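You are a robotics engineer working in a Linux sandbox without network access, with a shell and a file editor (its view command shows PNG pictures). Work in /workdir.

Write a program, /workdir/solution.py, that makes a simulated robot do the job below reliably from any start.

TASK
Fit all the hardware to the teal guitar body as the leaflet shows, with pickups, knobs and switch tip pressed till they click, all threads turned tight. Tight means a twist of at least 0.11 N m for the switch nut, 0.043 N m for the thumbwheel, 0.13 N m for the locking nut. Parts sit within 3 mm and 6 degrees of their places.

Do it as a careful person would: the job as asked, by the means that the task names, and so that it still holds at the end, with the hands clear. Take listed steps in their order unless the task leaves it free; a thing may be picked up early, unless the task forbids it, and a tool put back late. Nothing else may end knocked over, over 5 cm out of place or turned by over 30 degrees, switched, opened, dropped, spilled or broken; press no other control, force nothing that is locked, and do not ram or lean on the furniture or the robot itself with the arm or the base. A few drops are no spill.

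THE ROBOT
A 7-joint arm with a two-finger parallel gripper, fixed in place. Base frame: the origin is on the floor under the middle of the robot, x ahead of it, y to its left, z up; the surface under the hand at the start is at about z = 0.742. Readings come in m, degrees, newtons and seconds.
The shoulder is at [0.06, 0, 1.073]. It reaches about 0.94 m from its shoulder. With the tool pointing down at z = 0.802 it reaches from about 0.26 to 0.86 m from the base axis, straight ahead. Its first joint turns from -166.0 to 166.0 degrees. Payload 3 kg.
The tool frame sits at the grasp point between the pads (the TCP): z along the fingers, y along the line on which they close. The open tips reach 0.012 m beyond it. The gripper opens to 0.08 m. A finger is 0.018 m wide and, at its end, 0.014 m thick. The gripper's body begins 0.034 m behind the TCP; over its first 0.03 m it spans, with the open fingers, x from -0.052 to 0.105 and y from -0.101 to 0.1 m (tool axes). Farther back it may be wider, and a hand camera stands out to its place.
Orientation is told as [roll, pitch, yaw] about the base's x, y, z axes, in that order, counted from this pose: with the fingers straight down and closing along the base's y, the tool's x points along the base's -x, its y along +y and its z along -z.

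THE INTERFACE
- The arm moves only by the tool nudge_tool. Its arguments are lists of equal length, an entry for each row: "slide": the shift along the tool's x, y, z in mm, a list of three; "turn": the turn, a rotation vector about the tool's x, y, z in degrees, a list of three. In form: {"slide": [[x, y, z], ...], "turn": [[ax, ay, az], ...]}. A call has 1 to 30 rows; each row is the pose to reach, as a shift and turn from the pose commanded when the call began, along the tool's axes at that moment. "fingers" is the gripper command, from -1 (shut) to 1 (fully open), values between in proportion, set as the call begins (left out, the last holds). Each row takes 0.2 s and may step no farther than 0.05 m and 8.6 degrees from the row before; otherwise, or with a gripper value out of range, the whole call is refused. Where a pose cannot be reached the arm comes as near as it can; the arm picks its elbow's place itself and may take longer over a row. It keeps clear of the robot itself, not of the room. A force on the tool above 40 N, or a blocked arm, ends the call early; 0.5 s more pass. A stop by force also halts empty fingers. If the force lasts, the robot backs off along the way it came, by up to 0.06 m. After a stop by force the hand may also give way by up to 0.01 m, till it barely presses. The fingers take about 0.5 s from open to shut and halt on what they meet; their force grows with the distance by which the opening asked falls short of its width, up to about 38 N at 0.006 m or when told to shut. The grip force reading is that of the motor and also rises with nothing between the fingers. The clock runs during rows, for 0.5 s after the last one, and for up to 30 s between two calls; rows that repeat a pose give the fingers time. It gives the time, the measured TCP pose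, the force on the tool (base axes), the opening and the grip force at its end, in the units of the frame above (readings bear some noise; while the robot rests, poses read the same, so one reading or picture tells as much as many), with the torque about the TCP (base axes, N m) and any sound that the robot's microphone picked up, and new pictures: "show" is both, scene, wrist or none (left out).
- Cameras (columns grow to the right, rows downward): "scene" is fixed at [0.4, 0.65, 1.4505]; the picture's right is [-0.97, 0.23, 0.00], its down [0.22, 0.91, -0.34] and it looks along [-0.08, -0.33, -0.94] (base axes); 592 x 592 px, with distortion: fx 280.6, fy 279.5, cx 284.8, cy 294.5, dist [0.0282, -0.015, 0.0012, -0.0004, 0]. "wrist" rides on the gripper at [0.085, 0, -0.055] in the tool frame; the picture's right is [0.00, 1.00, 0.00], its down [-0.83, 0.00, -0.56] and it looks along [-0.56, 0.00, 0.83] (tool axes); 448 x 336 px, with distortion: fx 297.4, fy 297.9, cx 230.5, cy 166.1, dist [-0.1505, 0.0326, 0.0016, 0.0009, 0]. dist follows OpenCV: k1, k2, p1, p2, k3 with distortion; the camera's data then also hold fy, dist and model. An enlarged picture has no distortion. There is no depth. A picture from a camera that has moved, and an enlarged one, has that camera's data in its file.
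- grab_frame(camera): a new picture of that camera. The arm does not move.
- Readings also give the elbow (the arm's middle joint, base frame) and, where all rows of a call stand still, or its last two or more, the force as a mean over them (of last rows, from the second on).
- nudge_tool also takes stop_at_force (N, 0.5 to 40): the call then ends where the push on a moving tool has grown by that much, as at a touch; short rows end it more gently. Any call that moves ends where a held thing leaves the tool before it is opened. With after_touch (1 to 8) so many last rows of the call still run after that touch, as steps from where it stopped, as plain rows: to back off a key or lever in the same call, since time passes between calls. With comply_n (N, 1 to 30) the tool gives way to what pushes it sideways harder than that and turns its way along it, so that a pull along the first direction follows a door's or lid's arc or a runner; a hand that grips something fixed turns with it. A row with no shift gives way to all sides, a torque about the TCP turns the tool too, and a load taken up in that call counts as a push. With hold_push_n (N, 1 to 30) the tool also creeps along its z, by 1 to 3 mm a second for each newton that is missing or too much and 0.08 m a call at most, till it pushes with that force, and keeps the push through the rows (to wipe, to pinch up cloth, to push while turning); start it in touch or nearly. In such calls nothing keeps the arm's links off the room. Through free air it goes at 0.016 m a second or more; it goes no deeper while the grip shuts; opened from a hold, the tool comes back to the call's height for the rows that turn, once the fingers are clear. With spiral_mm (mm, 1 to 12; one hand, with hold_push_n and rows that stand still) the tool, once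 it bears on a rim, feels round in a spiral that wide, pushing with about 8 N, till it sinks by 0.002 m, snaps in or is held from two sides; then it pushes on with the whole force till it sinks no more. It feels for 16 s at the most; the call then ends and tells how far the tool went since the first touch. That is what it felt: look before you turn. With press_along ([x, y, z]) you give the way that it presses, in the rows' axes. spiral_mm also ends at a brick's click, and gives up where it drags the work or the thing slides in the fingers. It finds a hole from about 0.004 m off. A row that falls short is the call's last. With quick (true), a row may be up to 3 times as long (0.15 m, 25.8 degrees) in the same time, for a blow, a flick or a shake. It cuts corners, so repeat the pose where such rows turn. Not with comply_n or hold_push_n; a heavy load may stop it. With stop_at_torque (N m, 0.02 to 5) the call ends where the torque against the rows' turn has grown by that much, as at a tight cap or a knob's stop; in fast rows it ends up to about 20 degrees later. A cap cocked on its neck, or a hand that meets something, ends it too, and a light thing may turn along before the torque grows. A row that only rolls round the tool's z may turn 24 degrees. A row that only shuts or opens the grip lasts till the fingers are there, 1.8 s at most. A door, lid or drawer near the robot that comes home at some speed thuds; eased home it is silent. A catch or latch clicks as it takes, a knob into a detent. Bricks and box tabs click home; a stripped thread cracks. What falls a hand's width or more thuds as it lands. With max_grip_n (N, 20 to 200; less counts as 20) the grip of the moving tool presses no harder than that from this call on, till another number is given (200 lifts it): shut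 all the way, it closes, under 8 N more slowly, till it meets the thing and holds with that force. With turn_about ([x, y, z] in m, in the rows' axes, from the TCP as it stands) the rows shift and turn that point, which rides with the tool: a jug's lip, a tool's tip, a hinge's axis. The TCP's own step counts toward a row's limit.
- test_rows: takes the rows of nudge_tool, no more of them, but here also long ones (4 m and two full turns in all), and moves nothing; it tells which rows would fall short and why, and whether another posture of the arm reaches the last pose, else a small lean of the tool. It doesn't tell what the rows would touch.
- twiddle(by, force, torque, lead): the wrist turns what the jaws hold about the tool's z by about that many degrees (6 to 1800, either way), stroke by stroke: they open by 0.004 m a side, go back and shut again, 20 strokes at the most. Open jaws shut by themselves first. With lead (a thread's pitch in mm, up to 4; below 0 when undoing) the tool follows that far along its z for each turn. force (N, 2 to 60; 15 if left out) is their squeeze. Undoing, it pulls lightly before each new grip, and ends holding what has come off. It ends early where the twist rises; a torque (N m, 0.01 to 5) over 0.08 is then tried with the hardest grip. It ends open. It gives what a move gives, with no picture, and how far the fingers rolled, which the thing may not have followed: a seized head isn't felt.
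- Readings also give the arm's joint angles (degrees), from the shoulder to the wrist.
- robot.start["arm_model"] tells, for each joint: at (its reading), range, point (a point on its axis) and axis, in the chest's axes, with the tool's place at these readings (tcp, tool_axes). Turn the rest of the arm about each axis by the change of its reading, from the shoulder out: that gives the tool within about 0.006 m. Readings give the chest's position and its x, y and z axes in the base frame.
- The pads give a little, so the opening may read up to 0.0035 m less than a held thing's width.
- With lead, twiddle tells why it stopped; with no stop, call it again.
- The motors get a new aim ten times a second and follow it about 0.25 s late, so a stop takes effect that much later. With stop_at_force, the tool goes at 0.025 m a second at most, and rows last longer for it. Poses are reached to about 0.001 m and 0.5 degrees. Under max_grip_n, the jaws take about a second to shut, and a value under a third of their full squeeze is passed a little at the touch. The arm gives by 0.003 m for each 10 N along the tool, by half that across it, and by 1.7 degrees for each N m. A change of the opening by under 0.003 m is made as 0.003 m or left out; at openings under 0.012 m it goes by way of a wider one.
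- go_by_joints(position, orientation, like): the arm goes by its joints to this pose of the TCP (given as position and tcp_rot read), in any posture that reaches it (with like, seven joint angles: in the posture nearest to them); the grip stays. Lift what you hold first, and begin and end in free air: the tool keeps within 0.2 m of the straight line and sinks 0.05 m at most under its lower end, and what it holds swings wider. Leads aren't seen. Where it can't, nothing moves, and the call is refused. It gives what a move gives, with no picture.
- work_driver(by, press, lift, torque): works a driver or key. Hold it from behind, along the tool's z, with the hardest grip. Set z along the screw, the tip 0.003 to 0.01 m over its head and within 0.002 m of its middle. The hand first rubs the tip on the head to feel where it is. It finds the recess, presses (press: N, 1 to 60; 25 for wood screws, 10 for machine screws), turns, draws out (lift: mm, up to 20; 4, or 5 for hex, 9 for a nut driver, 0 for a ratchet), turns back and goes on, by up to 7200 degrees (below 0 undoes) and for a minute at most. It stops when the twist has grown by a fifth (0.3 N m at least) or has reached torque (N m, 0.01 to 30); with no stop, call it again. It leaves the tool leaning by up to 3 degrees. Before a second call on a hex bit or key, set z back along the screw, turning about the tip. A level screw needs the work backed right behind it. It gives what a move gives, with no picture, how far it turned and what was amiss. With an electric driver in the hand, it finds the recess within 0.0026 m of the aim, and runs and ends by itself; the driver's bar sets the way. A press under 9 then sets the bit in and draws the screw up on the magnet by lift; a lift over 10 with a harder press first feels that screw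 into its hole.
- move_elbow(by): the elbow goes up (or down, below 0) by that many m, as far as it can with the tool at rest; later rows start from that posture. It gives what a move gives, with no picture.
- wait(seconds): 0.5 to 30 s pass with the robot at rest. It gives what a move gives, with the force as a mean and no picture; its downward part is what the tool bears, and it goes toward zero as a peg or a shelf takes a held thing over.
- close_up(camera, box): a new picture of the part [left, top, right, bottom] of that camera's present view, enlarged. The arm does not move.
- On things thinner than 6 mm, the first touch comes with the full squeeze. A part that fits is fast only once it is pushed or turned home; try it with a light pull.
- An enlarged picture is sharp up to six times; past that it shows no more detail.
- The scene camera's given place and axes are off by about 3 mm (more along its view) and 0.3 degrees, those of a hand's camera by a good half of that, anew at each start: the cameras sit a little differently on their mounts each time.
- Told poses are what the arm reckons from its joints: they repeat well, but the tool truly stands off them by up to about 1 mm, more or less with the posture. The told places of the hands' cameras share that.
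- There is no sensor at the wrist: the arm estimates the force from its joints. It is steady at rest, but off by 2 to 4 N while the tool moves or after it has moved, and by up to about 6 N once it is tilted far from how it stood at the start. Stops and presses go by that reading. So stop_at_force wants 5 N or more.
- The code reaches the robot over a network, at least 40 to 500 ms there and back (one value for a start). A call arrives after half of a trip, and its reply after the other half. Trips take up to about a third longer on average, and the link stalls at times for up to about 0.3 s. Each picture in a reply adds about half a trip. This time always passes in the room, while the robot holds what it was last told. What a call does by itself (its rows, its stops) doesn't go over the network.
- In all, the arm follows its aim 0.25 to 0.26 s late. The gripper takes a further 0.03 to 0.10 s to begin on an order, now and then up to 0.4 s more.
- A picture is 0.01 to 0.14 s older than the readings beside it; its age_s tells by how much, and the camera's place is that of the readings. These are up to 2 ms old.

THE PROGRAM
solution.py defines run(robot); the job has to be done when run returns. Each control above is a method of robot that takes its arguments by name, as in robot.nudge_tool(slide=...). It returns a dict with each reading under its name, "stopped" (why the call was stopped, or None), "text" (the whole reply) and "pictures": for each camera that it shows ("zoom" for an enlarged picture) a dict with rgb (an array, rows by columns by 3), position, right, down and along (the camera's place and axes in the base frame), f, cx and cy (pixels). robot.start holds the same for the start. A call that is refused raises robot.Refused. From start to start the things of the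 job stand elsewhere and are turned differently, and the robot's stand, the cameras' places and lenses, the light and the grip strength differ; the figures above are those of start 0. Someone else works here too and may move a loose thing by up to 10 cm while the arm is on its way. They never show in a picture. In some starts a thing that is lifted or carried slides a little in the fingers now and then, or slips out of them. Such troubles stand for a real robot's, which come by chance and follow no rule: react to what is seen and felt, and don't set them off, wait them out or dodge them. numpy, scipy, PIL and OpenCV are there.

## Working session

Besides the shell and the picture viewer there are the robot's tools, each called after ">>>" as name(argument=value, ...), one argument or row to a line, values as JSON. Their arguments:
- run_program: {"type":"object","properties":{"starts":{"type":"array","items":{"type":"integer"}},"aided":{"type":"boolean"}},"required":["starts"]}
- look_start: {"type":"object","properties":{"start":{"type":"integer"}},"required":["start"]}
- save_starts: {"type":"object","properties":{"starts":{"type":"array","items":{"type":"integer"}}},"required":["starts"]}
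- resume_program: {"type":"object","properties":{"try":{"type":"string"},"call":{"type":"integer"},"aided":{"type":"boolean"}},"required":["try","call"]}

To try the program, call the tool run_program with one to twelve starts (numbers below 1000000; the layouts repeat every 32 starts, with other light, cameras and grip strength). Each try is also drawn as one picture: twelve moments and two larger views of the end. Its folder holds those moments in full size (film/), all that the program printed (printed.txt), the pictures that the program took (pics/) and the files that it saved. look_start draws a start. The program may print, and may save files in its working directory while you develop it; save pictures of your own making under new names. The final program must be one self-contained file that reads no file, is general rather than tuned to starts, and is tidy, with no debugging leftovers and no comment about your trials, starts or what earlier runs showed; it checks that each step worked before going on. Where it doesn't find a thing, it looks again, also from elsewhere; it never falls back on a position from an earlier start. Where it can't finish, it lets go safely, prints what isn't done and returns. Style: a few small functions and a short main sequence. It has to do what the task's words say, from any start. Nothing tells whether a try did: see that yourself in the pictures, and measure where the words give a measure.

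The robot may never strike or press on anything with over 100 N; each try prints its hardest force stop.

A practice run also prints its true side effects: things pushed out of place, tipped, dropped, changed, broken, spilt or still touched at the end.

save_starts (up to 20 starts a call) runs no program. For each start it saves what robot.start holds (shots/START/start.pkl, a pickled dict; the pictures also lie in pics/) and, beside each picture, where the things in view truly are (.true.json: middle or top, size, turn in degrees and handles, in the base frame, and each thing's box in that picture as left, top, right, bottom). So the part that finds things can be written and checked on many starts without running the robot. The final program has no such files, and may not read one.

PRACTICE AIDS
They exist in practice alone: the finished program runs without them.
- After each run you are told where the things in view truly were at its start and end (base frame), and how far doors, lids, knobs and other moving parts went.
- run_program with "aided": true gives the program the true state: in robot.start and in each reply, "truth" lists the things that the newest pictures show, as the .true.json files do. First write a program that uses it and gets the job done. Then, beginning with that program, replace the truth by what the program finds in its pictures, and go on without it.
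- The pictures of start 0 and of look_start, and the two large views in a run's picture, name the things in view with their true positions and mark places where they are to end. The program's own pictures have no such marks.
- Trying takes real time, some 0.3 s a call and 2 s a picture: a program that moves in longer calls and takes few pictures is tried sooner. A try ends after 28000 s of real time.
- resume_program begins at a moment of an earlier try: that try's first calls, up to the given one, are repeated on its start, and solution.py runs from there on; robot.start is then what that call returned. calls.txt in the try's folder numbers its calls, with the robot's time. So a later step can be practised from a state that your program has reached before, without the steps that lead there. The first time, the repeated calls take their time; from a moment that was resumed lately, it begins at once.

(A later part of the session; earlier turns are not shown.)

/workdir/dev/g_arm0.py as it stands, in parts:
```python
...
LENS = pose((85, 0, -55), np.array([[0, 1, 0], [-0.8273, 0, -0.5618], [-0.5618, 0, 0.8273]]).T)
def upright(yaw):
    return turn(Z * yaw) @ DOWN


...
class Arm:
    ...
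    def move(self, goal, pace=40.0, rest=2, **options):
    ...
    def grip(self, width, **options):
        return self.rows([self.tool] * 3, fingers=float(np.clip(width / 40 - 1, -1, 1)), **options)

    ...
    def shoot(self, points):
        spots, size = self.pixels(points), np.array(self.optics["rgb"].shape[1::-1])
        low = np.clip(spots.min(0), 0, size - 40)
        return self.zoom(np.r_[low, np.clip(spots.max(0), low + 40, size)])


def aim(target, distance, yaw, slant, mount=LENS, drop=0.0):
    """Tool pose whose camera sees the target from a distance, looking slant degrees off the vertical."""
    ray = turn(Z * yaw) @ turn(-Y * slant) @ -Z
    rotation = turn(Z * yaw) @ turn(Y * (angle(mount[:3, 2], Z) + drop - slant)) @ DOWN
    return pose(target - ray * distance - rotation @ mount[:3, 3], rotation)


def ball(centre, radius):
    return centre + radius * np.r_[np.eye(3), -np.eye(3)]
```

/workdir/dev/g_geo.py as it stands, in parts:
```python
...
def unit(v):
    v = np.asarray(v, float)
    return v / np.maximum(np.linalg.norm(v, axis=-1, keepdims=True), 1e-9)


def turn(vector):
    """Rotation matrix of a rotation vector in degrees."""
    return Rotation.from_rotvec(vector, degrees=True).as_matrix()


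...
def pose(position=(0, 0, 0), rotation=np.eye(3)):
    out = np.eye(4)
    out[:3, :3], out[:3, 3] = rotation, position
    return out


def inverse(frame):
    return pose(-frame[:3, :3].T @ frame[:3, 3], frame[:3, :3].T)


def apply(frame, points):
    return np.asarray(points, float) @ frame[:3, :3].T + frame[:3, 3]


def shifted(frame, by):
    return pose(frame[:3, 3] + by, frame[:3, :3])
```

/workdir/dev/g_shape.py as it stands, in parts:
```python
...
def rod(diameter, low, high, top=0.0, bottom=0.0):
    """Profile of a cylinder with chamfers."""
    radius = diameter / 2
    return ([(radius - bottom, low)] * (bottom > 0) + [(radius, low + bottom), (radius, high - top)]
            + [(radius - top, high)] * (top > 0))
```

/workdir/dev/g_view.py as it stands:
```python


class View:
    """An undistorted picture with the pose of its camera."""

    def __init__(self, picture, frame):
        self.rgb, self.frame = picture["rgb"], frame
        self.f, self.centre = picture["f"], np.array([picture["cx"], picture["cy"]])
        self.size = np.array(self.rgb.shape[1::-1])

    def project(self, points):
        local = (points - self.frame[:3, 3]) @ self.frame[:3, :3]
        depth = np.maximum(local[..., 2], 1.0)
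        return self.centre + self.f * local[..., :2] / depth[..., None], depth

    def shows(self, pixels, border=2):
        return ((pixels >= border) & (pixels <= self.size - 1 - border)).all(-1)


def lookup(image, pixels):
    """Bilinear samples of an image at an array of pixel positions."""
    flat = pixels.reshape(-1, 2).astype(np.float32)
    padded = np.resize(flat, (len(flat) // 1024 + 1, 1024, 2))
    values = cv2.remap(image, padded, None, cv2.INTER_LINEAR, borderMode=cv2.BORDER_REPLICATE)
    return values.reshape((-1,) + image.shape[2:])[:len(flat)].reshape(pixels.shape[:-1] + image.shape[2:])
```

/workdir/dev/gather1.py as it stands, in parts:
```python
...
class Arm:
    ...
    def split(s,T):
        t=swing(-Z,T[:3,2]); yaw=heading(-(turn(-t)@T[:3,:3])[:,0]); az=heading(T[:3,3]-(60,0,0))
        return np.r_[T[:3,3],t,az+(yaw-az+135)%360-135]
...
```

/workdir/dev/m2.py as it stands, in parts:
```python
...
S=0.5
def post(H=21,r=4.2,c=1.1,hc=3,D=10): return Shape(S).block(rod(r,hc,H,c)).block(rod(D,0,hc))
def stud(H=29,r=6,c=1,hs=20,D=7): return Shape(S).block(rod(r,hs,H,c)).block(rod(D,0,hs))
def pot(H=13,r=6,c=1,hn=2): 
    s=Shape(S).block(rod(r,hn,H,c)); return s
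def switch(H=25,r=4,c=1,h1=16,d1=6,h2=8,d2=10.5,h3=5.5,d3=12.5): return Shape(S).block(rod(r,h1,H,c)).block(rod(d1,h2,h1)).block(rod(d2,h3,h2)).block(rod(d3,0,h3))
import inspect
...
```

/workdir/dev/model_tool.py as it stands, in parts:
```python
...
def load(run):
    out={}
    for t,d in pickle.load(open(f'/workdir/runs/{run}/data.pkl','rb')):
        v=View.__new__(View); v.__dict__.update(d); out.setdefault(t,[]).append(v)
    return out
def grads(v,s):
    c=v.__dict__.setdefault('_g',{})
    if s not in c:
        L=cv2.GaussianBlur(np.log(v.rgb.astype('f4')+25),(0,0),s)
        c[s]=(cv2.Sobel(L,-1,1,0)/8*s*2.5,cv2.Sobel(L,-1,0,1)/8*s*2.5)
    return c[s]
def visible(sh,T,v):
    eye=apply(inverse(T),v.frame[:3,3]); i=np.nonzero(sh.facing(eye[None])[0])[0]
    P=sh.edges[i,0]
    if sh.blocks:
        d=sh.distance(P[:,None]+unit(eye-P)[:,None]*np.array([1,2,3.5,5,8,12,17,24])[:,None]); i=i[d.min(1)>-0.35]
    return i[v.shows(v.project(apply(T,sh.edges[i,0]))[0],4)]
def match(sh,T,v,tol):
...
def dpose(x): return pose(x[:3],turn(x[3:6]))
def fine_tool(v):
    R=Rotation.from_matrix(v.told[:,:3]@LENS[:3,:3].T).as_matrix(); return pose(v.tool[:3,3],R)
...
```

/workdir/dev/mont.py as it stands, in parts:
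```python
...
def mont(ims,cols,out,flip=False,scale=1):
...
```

View /workdir/v/a.png

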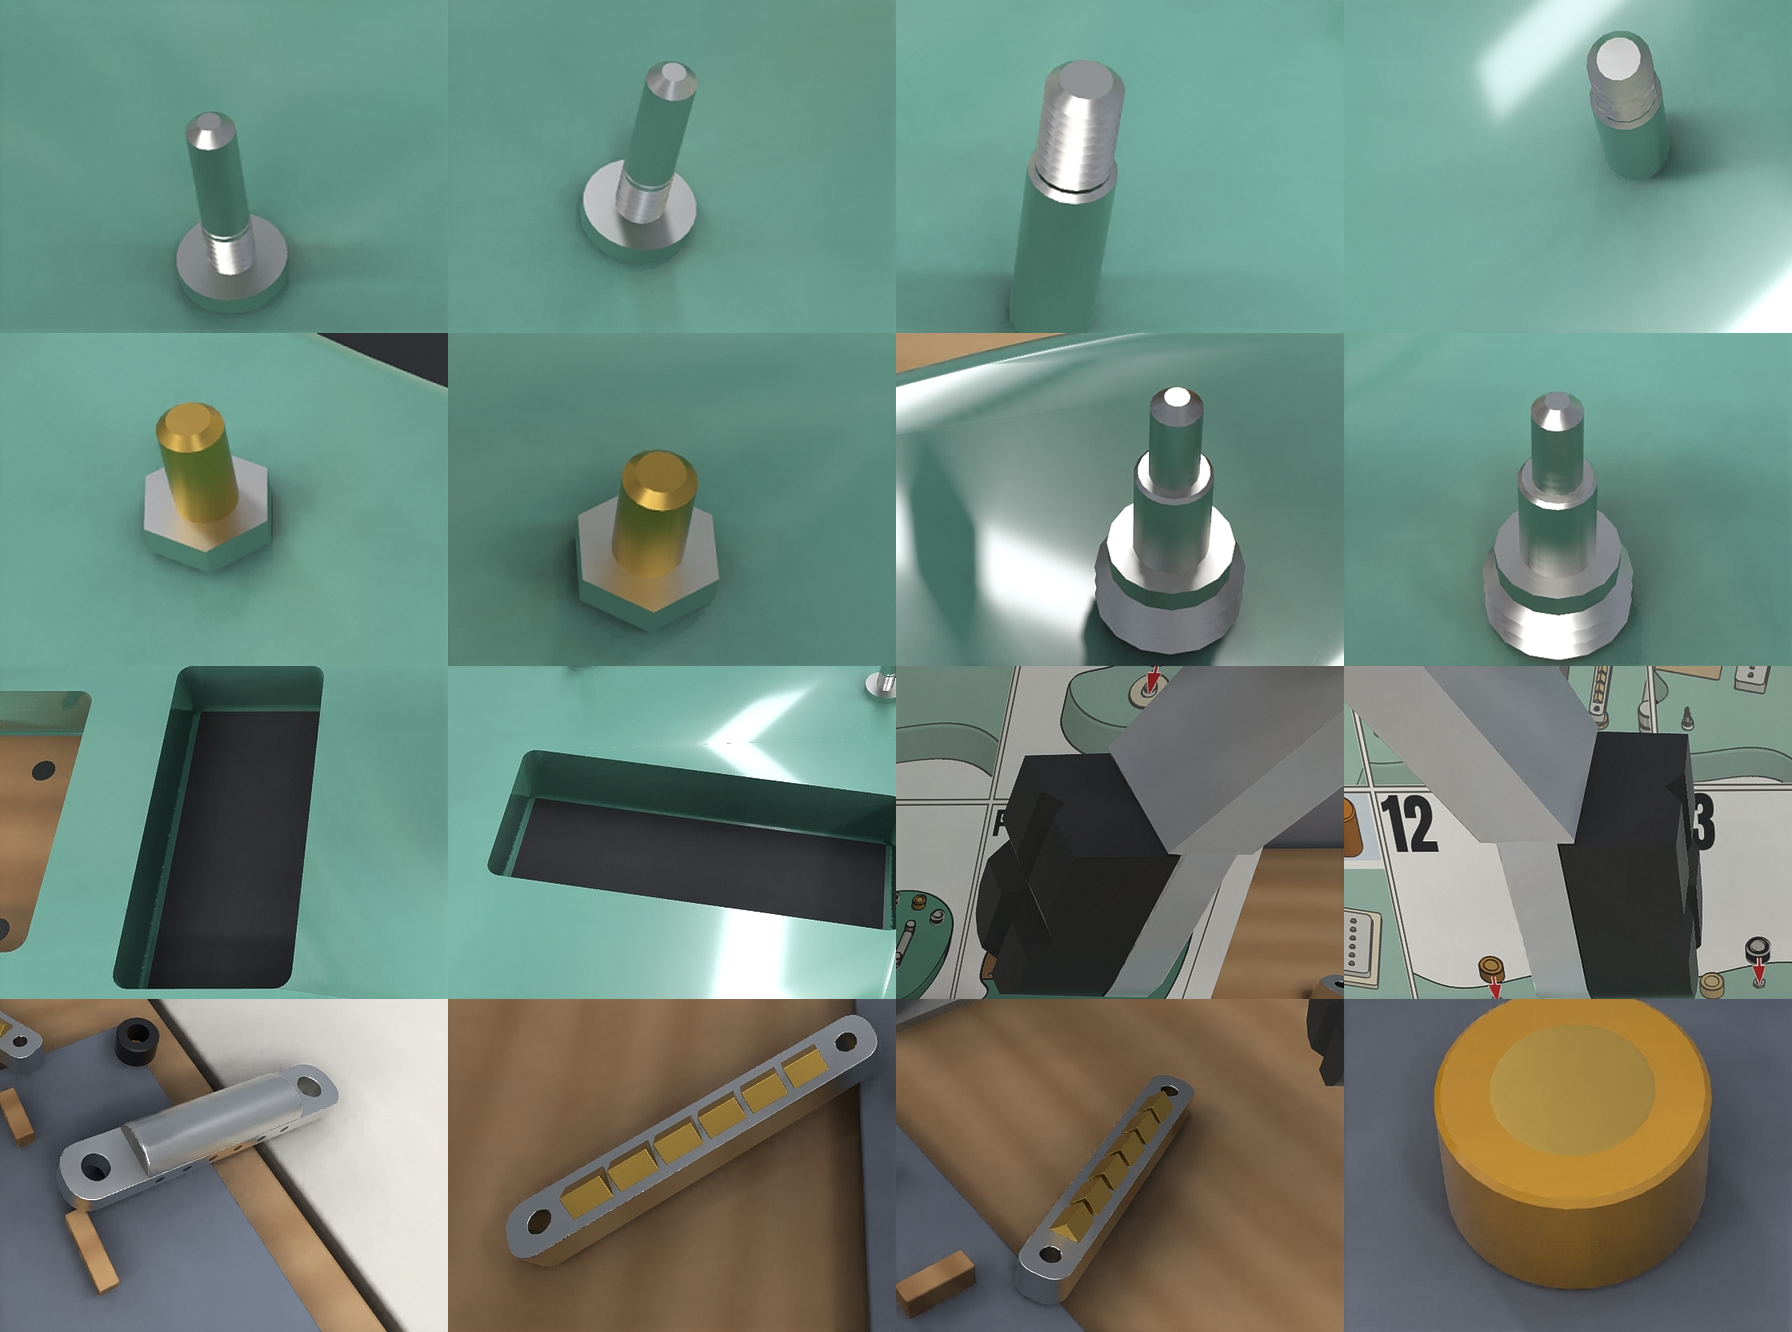

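```bash
cd /workdir; python3 - <<'EOF'
s=open('dev/g_shape.py').read()
a=s.index('    radius = diameter / 2\n    return ([')
s=s[:a]+'''    radius = diameter / 2
    corners = [(radius - bottom, low), (radius, low + bottom), (radius, high - top), (radius - top, high)]
    return list(dict.fromkeys(corners))
'''
open('dev/g_shape.py','w').write(s)
EOF
sed -i 's/H=21,r=4.2,c=1.1,hc=3,D=10/H=19,r=3.6,c=1.0,hc=2.5,D=9/; s/H=29,r=6,c=1,hs=20,D=7/H=28,r=5.8,c=1,hs=18,D=6.8/; s/H=25,r=4,c=1,h1=16,d1=6,h2=8,d2=10.5,h3=5.5,d3=12.5/H=23,r=3.6,c=1,h1=15,d1=5.8,h2=7.5,d2=9.8,h3=5.5,d3=11.8/; s/,45))/,47))/' dev/m2.py; rm v/a.png; python3 dev/m2.py
```

```text
[ 1.59 -0.99 -0.79] [ 1.26  1.59 -0.1 ] [ 0.48 -0.3  -0.24  0.3   0.47  0.37 -0.46 -0.29 -0.38 -0.28  0.38 -1.44 -0.06 -1.18  0.05  1.09  0.    1.08  0.03]
post1 [66.75 34.21 45.16] {'H': 19.01, 'r': 3.82, 'c': 1.02, 'hc': 2.44, 'D': 8.91} 0.56 [[-0.07, -0.03, -0.06], [0.13, 0.14, 0.06], [-0.03, -0.02, -0.02], [-0.03, -0.09, 0.03]]
post2 [ 67.   -38.67  44.82] {'H': 19.44, 'r': 3.81, 'c': 1.01, 'hc': 2.94, 'D': 8.91} 0.57 [[-0.1, 0.02, 0.02], [0.1, 0.05, -0.01], [-0.02, -0.02, -0.02], [0.02, -0.05, -0.0]]
stud1 [114.98  38.28  45.72] {'H': 27.81, 'r': 5.92, 'c': 1.0, 'hs': 17.89, 'D': 6.9} 0.44 [[-0.1, -0.05, -0.1], [0.14, 0.17, 0.03], [-0.04, 0.03, 0.02], [-0.0, -0.15, 0.05]]
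stud2 [115.26 -42.39  45.41] {'H': 28.26, 'r': 5.92, 'c': 1.0, 'hs': 18.39, 'D': 6.89} 0.47 [[-0.05, -0.03, 0.01], [0.12, 0.12, -0.05], [-0.08, -0.04, 0.04], [0.01, -0.05, 0.01]]
switch [-128.22  -90.18   46.3 ] {'H': 23.11, 'r': 3.75, 'c': 0.99, 'h1': 14.96, 'd1': 5.92, 'h2': 6.86, 'd2': 9.8, 'h3': 5.39, 'd3': 11.45} 0.5 [[-0.12, 0.11, 0.01], [0.05, -0.12, -0.06], [-0.05, 0.02, 0.01], [0.12, -0.02, 0.05]]
pot1 [12.57 85.35 46.41] {'H': 13.0, 'r': 5.86, 'c': 0.98, 'hn': 2.0} 0.56 [[-0.18, -0.08, 0.0], [0.07, -0.08, -0.06], [0.12, 0.17, 0.06]]
pot2 [ 57.81 107.12  46.44] {'H': 13.0, 'r': 5.86, 'c': 0.98, 'hn': 2.0} 0.54 [[-0.15, -0.02, -0.01], [0.03, -0.12, -0.06], [0.12, 0.15, 0.07]]
pot3 [108.9  110.21  46.44] {'H': 13.0, 'r': 5.86, 'c': 0.98, 'hn': 2.0} 0.59 [[-0.12, 0.06, 0.0], [0.03, -0.19, -0.05], [0.09, 0.13, 0.05]]
pot4 [154.28  83.86  46.45] {'H': 13.0, 'r': 5.88, 'c': 0.98, 'hn': 2.0} 0.65 [[-0.09, 0.06, -0.02], [0.04, -0.15, 0.02], [0.05, 0.1, 0.0]]
```

```bash
cd /workdir; cat > dev/gather3.py <<'EOF'
import pickle
def run(robot):
    a=Arm(robot); log=[]
    B=pose((360,444,740),turn(Z*-45))
    def keep(tag,v): log.append((tag,dict(v.__dict__)))
    P=apply(B,(68,-38,56)); rs=np.random.RandomState(1)
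    a.move(pose(apply(B,(0,0,200)),upright(45)))
    a.move(aim(apply(B,(100,-70,45)),150,-45,10,drop=20))
    for w in (80,50,20):
        a.grip(w); a.grip(w)
        for s in (-1,1): keep(f'F{w}_{s}',a.shoot(apply(a.tool,ball(np.array([0,s*(w/2+7),-2]),19))))
    a.grip(80)
    for yaw in (-45,0,45,90,135):
        for k in range(5):
            T=aim(P,(140,230,150,180,260)[k],yaw+rs.uniform(-10,10),(45,45,12,30,15)[k] if yaw>0 else (25,20,12,30,15)[k],drop=rs.uniform(-12,12))
            T=shifted(T,T[:3,1]*rs.uniform(-60,60)); a.move(T,rest=3)
            keep('post2',a.shoot(ball(P,19)))
            if k==3:
                for n,p in (('post1',(68,35,56)),('stud1',(116,39,60)),('stud2',(116,-43,60))): keep(n,a.shoot(ball(apply(B,p),22)))
    pickle.dump(log,open('data.pkl','wb'))
EOF
cat dev/g_geo.py dev/g_view.py dev/g_arm0.py dev/gather3.py > solution.py
```

```text
(no output)
```

>>> run_program(
  starts=[0,32,64,96],
  aided=true,
)

```text
start 0: the program ran to its end; ended at 88 s after 80 calls; force stops 0; side effects: none; picture: runs/010_start0/film.png
truly, at the start (base frame, m): small pickup ring middle [0.097, 0.592, 0.757], turned 45.0 degrees; large pickup ring middle [0.145, 0.64, 0.757], turned 45.0 degrees; switch washer middle [0.028, 0.588, 0.756], turned -45.0 degrees; bridge middle [0.706, 0.36, 0.751], turned -19.0 degrees; tailpiece middle [0.687, 0.257, 0.755], turned -135.0 degrees; spacer middle [0.47, 0.095, 0.745], turned 143.0 degrees; spacer middle [0.711, 0.288, 0.753], turned 55.0 degrees; neck pickup middle [0.189, 0.792, 0.76], turned 95.0 degrees; bridge pickup middle [0.194, 0.689, 0.761], turned 45.0 degrees; switch nut middle [0.065, 0.552, 0.758], turned -45.0 degrees; switch tip middle [0.015,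 0.647, 0.745], turned 134.0 degrees; thumbwheel middle [0.554, 0.297, 0.758], turned -45.0 degrees; locking nut middle [0.578, 0.223, 0.755], turned -2.0 degrees; thumbwheel middle [0.519, 0.262, 0.758], turned -45.0 degrees; locking nut middle [0.554, 0.131, 0.755], turned 61.0 degrees; volume knob middle [0.512, 0.15, 0.755], turned 38.0 degrees
truly, at the end (base frame, m): small pickup ring middle [0.097, 0.592, 0.757], turned 45.0 degrees; large pickup ring middle [0.145, 0.64, 0.757], turned 45.0 degrees; switch washer middle [0.028, 0.588, 0.756], turned -45.0 degrees; bridge middle [0.706, 0.36, 0.751], turned -19.0 degrees; tailpiece middle [0.687, 0.257, 0.755], turned -135.0 degrees; spacer middle [0.711, 0.288, 0.753], turned 55.0 degrees; neck pickup middle [0.189, 0.792, 0.76], turned 95.0 degrees; bridge pickup middle [0.194, 0.689, 0.761], turned 45.0 degrees; switch nut middle [0.065, 0.552, 0.758], turned -45.0 degrees; switch tip middle [0.015, 0.647, 0.745], turned 134.0 degrees; thumbwheel middle [0.554, 0.297, 0.758], turned -45.0 degrees; locking nut middle [0.578, 0.223, 0.755], turned -2.0 degrees; thumbwheel middle [0.519, 0.262, 0.758], turned -45.0 degrees; locking nut middle [0.554, 0.131, 0.755], turned 61.0 degrees; volume knob middle [0.512, 0.15, 0.755], turned 38.0 degrees; tone knob middle [0.455, 0.172, 0.755], turned -45.0 degrees

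start 32: the program ran to its end; ended at 80 s after 80 calls; force stops 0; side effects: none; picture: runs/010_start32/film.png
truly, at the start (base frame, m): small pickup ring middle [0.097, 0.592, 0.757], turned 45.0 degrees; large pickup ring middle [0.145, 0.64, 0.757], turned 45.0 degrees; switch washer middle [0.028, 0.588, 0.756], turned -45.0 degrees; bridge middle [0.706, 0.36, 0.751], turned -19.0 degrees; tailpiece middle [0.687, 0.257, 0.755], turned -135.0 degrees; spacer middle [0.47, 0.095, 0.745], turned 143.0 degrees; spacer middle [0.711, 0.288, 0.753], turned 55.0 degrees; neck pickup middle [0.189, 0.792, 0.76], turned 95.0 degrees; bridge pickup middle [0.194, 0.689, 0.761], turned 45.0 degrees; switch nut middle [0.065, 0.552, 0.758], turned -45.0 degrees; switch tip middle [0.015, 0.647, 0.745], turned 134.0 degrees; thumbwheel middle [0.554, 0.297, 0.758], turned -45.0 degrees; locking nut middle [0.578, 0.223, 0.755], turned -2.0 degrees; thumbwheel middle [0.519, 0.262, 0.758], turned -45.0 degrees; locking nut middle [0.554, 0.131, 0.755], turned 61.0 degrees; volume knob middle [0.512, 0.15, 0.755], turned 38.0 degrees
truly, at the end (base frame, m): small pickup ring middle [0.097, 0.592, 0.757], turned 45.0 degrees; large pickup ring middle [0.145, 0.64, 0.757], turned 45.0 degrees; switch washer middle [0.028, 0.588, 0.756], turned -45.0 degrees; bridge middle [0.706, 0.36, 0.751], turned -19.0 degrees; tailpiece middle [0.687, 0.257, 0.755], turned -135.0 degrees; neck pickup middle [0.189, 0.792, 0.76], turned 95.0 degrees; bridge pickup middle [0.194, 0.689, 0.761], turned 45.0 degrees; switch nut middle [0.065, 0.552, 0.758], turned -45.0 degrees; switch tip middle [0.015, 0.647, 0.745], turned 134.0 degrees; thumbwheel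 middle [0.554, 0.297, 0.758], turned -45.0 degrees; thumbwheel middle [0.519, 0.262, 0.758], turned -45.0 degrees; tone knob middle [0.455, 0.172, 0.755], turned -45.0 degrees; guitar body middle [0.36, 0.444, 0.777], turned -45.0 degrees; parts board middle [0.564, 0.238, 0.749], turned -45.0 degrees; leaflet middle [0.533, 0.618, 0.882], turned -45.0 degrees; parts board middle [0.153, 0.648, 0.749], turned -45.0 degrees

start 64: the program ran to its end; ended at 97 s after 80 calls; force stops 0; side effects: none; picture: runs/010_start64/film.png
truly, at the start (base frame, m): small pickup ring middle [0.097, 0.592, 0.757], turned 45.0 degrees; large pickup ring middle [0.145, 0.64, 0.757], turned 45.0 degrees; switch washer middle [0.028, 0.588, 0.756], turned -45.0 degrees; bridge middle [0.706, 0.36, 0.751], turned -19.0 degrees; tailpiece middle [0.687, 0.257, 0.755], turned -135.0 degrees; spacer middle [0.47, 0.095, 0.745], turned 143.0 degrees; spacer middle [0.711, 0.288, 0.753], turned 55.0 degrees; neck pickup middle [0.189, 0.792, 0.76], turned 95.0 degrees; bridge pickup middle [0.194, 0.689, 0.761], turned 45.0 degrees; switch nut middle [0.065, 0.552, 0.758], turned -45.0 degrees; switch tip middle [0.015, 0.647, 0.745], turned 134.0 degrees; thumbwheel middle [0.554, 0.297, 0.758], turned -45.0 degrees; locking nut middle [0.578, 0.223, 0.755], turned -2.0 degrees; thumbwheel middle [0.519, 0.262, 0.758], turned -45.0 degrees; locking nut middle [0.554, 0.131, 0.755], turned 61.0 degrees; volume knob middle [0.512, 0.15, 0.755], turned 38.0 degrees
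truly, at the end (base frame, m): small pickup ring middle [0.097, 0.592, 0.757], turned 45.0 degrees; large pickup ring middle [0.145, 0.64, 0.757], turned 45.0 degrees; switch washer middle [0.028, 0.588, 0.756], turned -45.0 degrees; bridge middle [0.706, 0.36, 0.751], turned -19.0 degrees; tailpiece middle [0.687, 0.257, 0.755], turned -135.0 degrees; spacer middle [0.711, 0.288, 0.753], turned 55.0 degrees; neck pickup middle [0.189, 0.792, 0.76], turned 95.0 degrees; bridge pickup middle [0.194, 0.689, 0.761], turned 45.0 degrees; switch nut middle [0.065, 0.552, 0.758], turned -45.0 degrees; switch tip middle [0.015, 0.647, 0.745], turned 134.0 degrees; thumbwheel middle [0.554, 0.297, 0.758], turned -45.0 degrees; locking nut middle [0.578, 0.223, 0.755], turned -2.0 degrees; thumbwheel middle [0.519, 0.262, 0.758], turned -45.0 degrees; locking nut middle [0.554, 0.131, 0.755], turned 61.0 degrees; volume knob middle [0.512, 0.15, 0.755], turned 38.0 degrees; tone knob middle [0.455, 0.172, 0.755], turned -45.0 degrees

start 96: the program ran to its end; ended at 97 s after 80 calls; force stops 0; side effects: none; picture: runs/010_start96/film.png
truly, at the start (base frame, m): small pickup ring middle [0.097, 0.592, 0.757], turned 45.0 degrees; large pickup ring middle [0.145, 0.64, 0.757], turned 45.0 degrees; switch washer middle [0.028, 0.588, 0.756], turned -45.0 degrees; bridge middle [0.706, 0.36, 0.751], turned -19.0 degrees; tailpiece middle [0.687, 0.257, 0.755], turned -135.0 degrees; spacer middle [0.47, 0.095, 0.745], turned 143.0 degrees; spacer middle [0.711, 0.288, 0.753], turned 55.0 degrees; neck pickup middle [0.189, 0.792, 0.76], turned 95.0 degrees; bridge pickup middle [0.194, 0.689, 0.761], turned 45.0 degrees; thumbwheel middle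 [0.554, 0.297, 0.758], turned -45.0 degrees; locking nut middle [0.578, 0.223, 0.755], turned -2.0 degrees; thumbwheel middle [0.519, 0.262, 0.758], turned -45.0 degrees; locking nut middle [0.554, 0.131, 0.755], turned 61.0 degrees; volume knob middle [0.512, 0.15, 0.755], turned 38.0 degrees; tone knob middle [0.455, 0.172, 0.755], turned -45.0 degrees; volume knob middle [0.435, 0.115, 0.747], turned 21.0 degrees
truly, at the end (base frame, m): small pickup ring middle [0.097, 0.592, 0.757], turned 45.0 degrees; large pickup ring middle [0.145, 0.64, 0.757], turned 45.0 degrees; switch washer middle [0.028, 0.588, 0.756], turned -45.0 degrees; bridge middle [0.706, 0.36, 0.751], turned -19.0 degrees; tailpiece middle [0.687, 0.257, 0.755], turned -135.0 degrees; spacer middle [0.47, 0.095, 0.745], turned 143.0 degrees; neck pickup middle [0.189, 0.792, 0.76], turned 95.0 degrees; bridge pickup middle [0.194, 0.689, 0.761], turned 45.0 degrees; thumbwheel middle [0.554, 0.297, 0.758], turned -45.0 degrees; locking nut middle [0.578, 0.223, 0.755], turned -2.0 degrees; thumbwheel middle [0.519, 0.262, 0.758], turned -45.0 degrees; locking nut middle [0.554, 0.131, 0.755], turned 61.0 degrees; volume knob middle [0.512, 0.15, 0.755], turned 38.0 degrees; tone knob middle [0.455, 0.172, 0.755], turned -45.0 degrees; volume knob middle [0.435, 0.115, 0.747], turned 21.0 degrees; tone knob middle [0.594, 0.174, 0.755], turned 136.0 degrees
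```

```bash
cd /workdir; cat > dev/m3.py <<'EOF'
exec(open('/workdir/dev/m2.py').read().split("if __name__")[0])
pp=lambda: post(H=19.5,r=3.87,c=1.02,hc=2.9,D=9.03); ss=lambda: stud(H=28.5,r=6,c=1,hs=18.5,D=7)
SH={'post1':(pp,(68,35),10),'post2':(pp,(68,-39),10),'stud1':(ss,(116,39),22),'stud2':(ss,(116,-43),22)}
def one(n,v,T,first):
    b,xy,h=SH[n]; sh=b()
    if first:
        g=np.arange(-5,5.1,.33); G=np.stack(np.meshgrid(g,g),-1).reshape(-1,2)@v.frame[:3,:2].T
        i=visible(sh,T,v)[::2]; P=apply(T,sh.edges[i,0]); uv,z=v.project(P); t=unit(v.project(P+sh.edges[i,1]@T[:3,:3].T*.1)[0]-uv); nn=t[:,::-1]*(1,-1)
        gx,gy=grads(v,3.0); q=v.project(P[None]+G[:,None])[0]
        a=np.linalg.norm(lookup(gx,q)*nn[:,:1]+lookup(gy,q)*nn[:,1:],axis=-1); T=shifted(T,G[(a/(a+.15)).mean(1).argmax()])
    for tol in (.4,.25,.15,.1,.1):
        i,q,nn,w=match(sh,T,v,tol); uv,z=v.project(apply(T,sh.edges[i,0]))
        d=np.linalg.lstsq(nn*np.sqrt(w)[:,None],((q-uv)*nn).sum(1)*np.sqrt(w),rcond=None)[0]
        T=shifted(T,v.frame[:3,:2]@d*z.mean()/v.f)
    return v.project(apply(T,(0,0,h)))[0],w.mean()
M={}
for s in (0,32,64,96):
    L=load(f'010_start{s}'); x=np.r_[np.zeros(6),np.ravel([apply(B,(*SH[n][1],46)) for n in SH])]
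    def setm(x):
        for vs in L.values():
            for v in vs: v.frame=fine_tool(v)@dpose(x)@LENS
    for it in range(3):
        setm(x)
        obs=[(k,v,*one(n,v,pose(x[6+3*k:9+3*k],B[:3,:3]),it<2)) for k,n in enumerate(SH) for v in L[n]]
        def res(x):
            setm(x); o=[]
            for k,v,p,w in obs:
                uv,z=v.project(x[6+3*k:9+3*k]+Z*list(SH.values())[k][2]); o.append((uv-p)*z/v.f)
            return np.concatenate(o)
        r=least_squares(res,x,loss='soft_l1',f_scale=0.15); x=r.x
    M[s]=dpose(x)@LENS
    print(s,'lens shift',M[s][:3,3]-LENS[:3,3],'rot',x[3:6],'rms',r.fun.std().round(3),np.median(abs(r.fun)).round(3),'score',np.mean([o[3] for o in obs]).round(2))
    P=apply(inverse(B),x[6:].reshape(-1,3)); print('   ',P.tolist().__repr__()[:0],P.ravel(),np.linalg.norm(P[0]-P[1]).round(2),np.linalg.norm(P[2]-P[3]).round(2))
    print('   ',np.linalg.norm(r.fun.reshape(-1,2),axis=1)[5:30])
pickle.dump(M,open('dev/mounts.pkl','wb'))
ims=[]
for s in (0,64):
    L=load(f'010_start{s}'); ims+=[L[k][0].rgb[...,::-1] for k in ('F80_-1','F80_1','F50_-1','F20_1')]
mont(ims,4,'v/a.png')
EOF
rm v/a.png; python3 dev/m3.py
```

```text
0 lens shift [3.19 1.76 0.47] rot [-0.04 -0.21  0.2 ] rms 0.149 0.066 score 0.5
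     [ 66.45  34.79  41.91  66.58 -39.34  42.3  115.55  38.84  42.66 115.55 -43.32  42.91] 74.13 82.15
    [0.3  0.11 0.13 0.09 0.04 0.17 0.29 0.09 0.14 0.19 0.17 0.24 0.41 0.13 0.15 0.07 0.37 0.07 0.17 0.13 0.11 0.49 0.36 0.12 0.01]
32 lens shift [ 0.24 -1.18 -1.76] rot [ 0.05 -0.01  0.16] rms 0.291 0.149 score 0.49
     [ 66.68  35.64  42.75  66.52 -38.2   42.82 115.73  39.5   43.23 115.53 -42.41  43.25] 73.84 81.91
    [0.46 0.27 0.47 0.03 0.28 0.12 0.28 0.02 0.1  0.43 0.63 0.58 0.17 0.39 0.55 0.47 0.83 0.32 0.31 0.49 0.48 0.9  0.26 0.2  0.76]
64 lens shift [ 2.54  0.09 -2.46] rot [ 0.16 -0.11  0.07] rms 0.125 0.08 score 0.48
     [ 66.39  35.43  43.13  66.24 -38.63  43.01 115.38  39.5   43.57 115.39 -42.55  43.72] 74.06 82.04
    [0.2  0.19 0.21 0.09 0.16 0.01 0.04 0.19 0.31 0.25 0.2  0.18 0.13 0.31 0.2  0.1  0.26 0.25 0.06 0.02 0.19 0.15 0.17 0.05 0.08]
96 lens shift [ 0.19 -0.91  0.45] rot [ 0.02 -0.09 -0.06] rms 0.135 0.085 score 0.48
     [ 66.49  34.9   42.24  66.55 -39.08  42.02 115.37  39.03  42.66 115.51 -42.94  42.63] 73.99 81.97
    [0.1  0.13 0.23 0.2  0.08 0.06 0.35 0.05 0.19 0.39 0.09 0.12 0.23 0.09 0.35 0.09 0.21 0.18 0.19 0.08 0.12 0.36 0.17 0.16 0.21]
```

```bash
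cd /workdir; ls; ls dev runs v | head -100; wc -l dev/*.py
```

```text
dev
pics
runs
shots
solution.py
start0
v
dev:
base.py
g_arm0.py
g_geo.py
g_shape.py
g_view.py
gather1.py
gather2.py
gather3.py
m1.py
m2.py
m3.py
model_tool.py
mont.py
mounts.pkl
t1.py
t2.py

runs:
003_start1
004_start0
005_start0
006_start0
007_start4
008_start0
008_start1
008_start2
008_start3
008_start4
008_start5
009_start0
009_start32
010_start0
010_start32
010_start64
010_start96

v:
a.png
b.png
body.png
c.png
leaf.png
leafz.png
left.png
m0.png
m12.png
m4.png
m8.png
right.png
   34 dev/base.py
   78 dev/g_arm0.py
   53 dev/g_geo.py
   86 dev/g_shape.py
   25 dev/g_view.py
   60 dev/gather1.py
   38 dev/gather2.py
   20 dev/gather3.py
   12 dev/m1.py
   42 dev/m2.py
   39 dev/m3.py
   69 dev/model_tool.py
   14 dev/mont.py
   20 dev/t1.py
    7 dev/t2.py
  597 total
```

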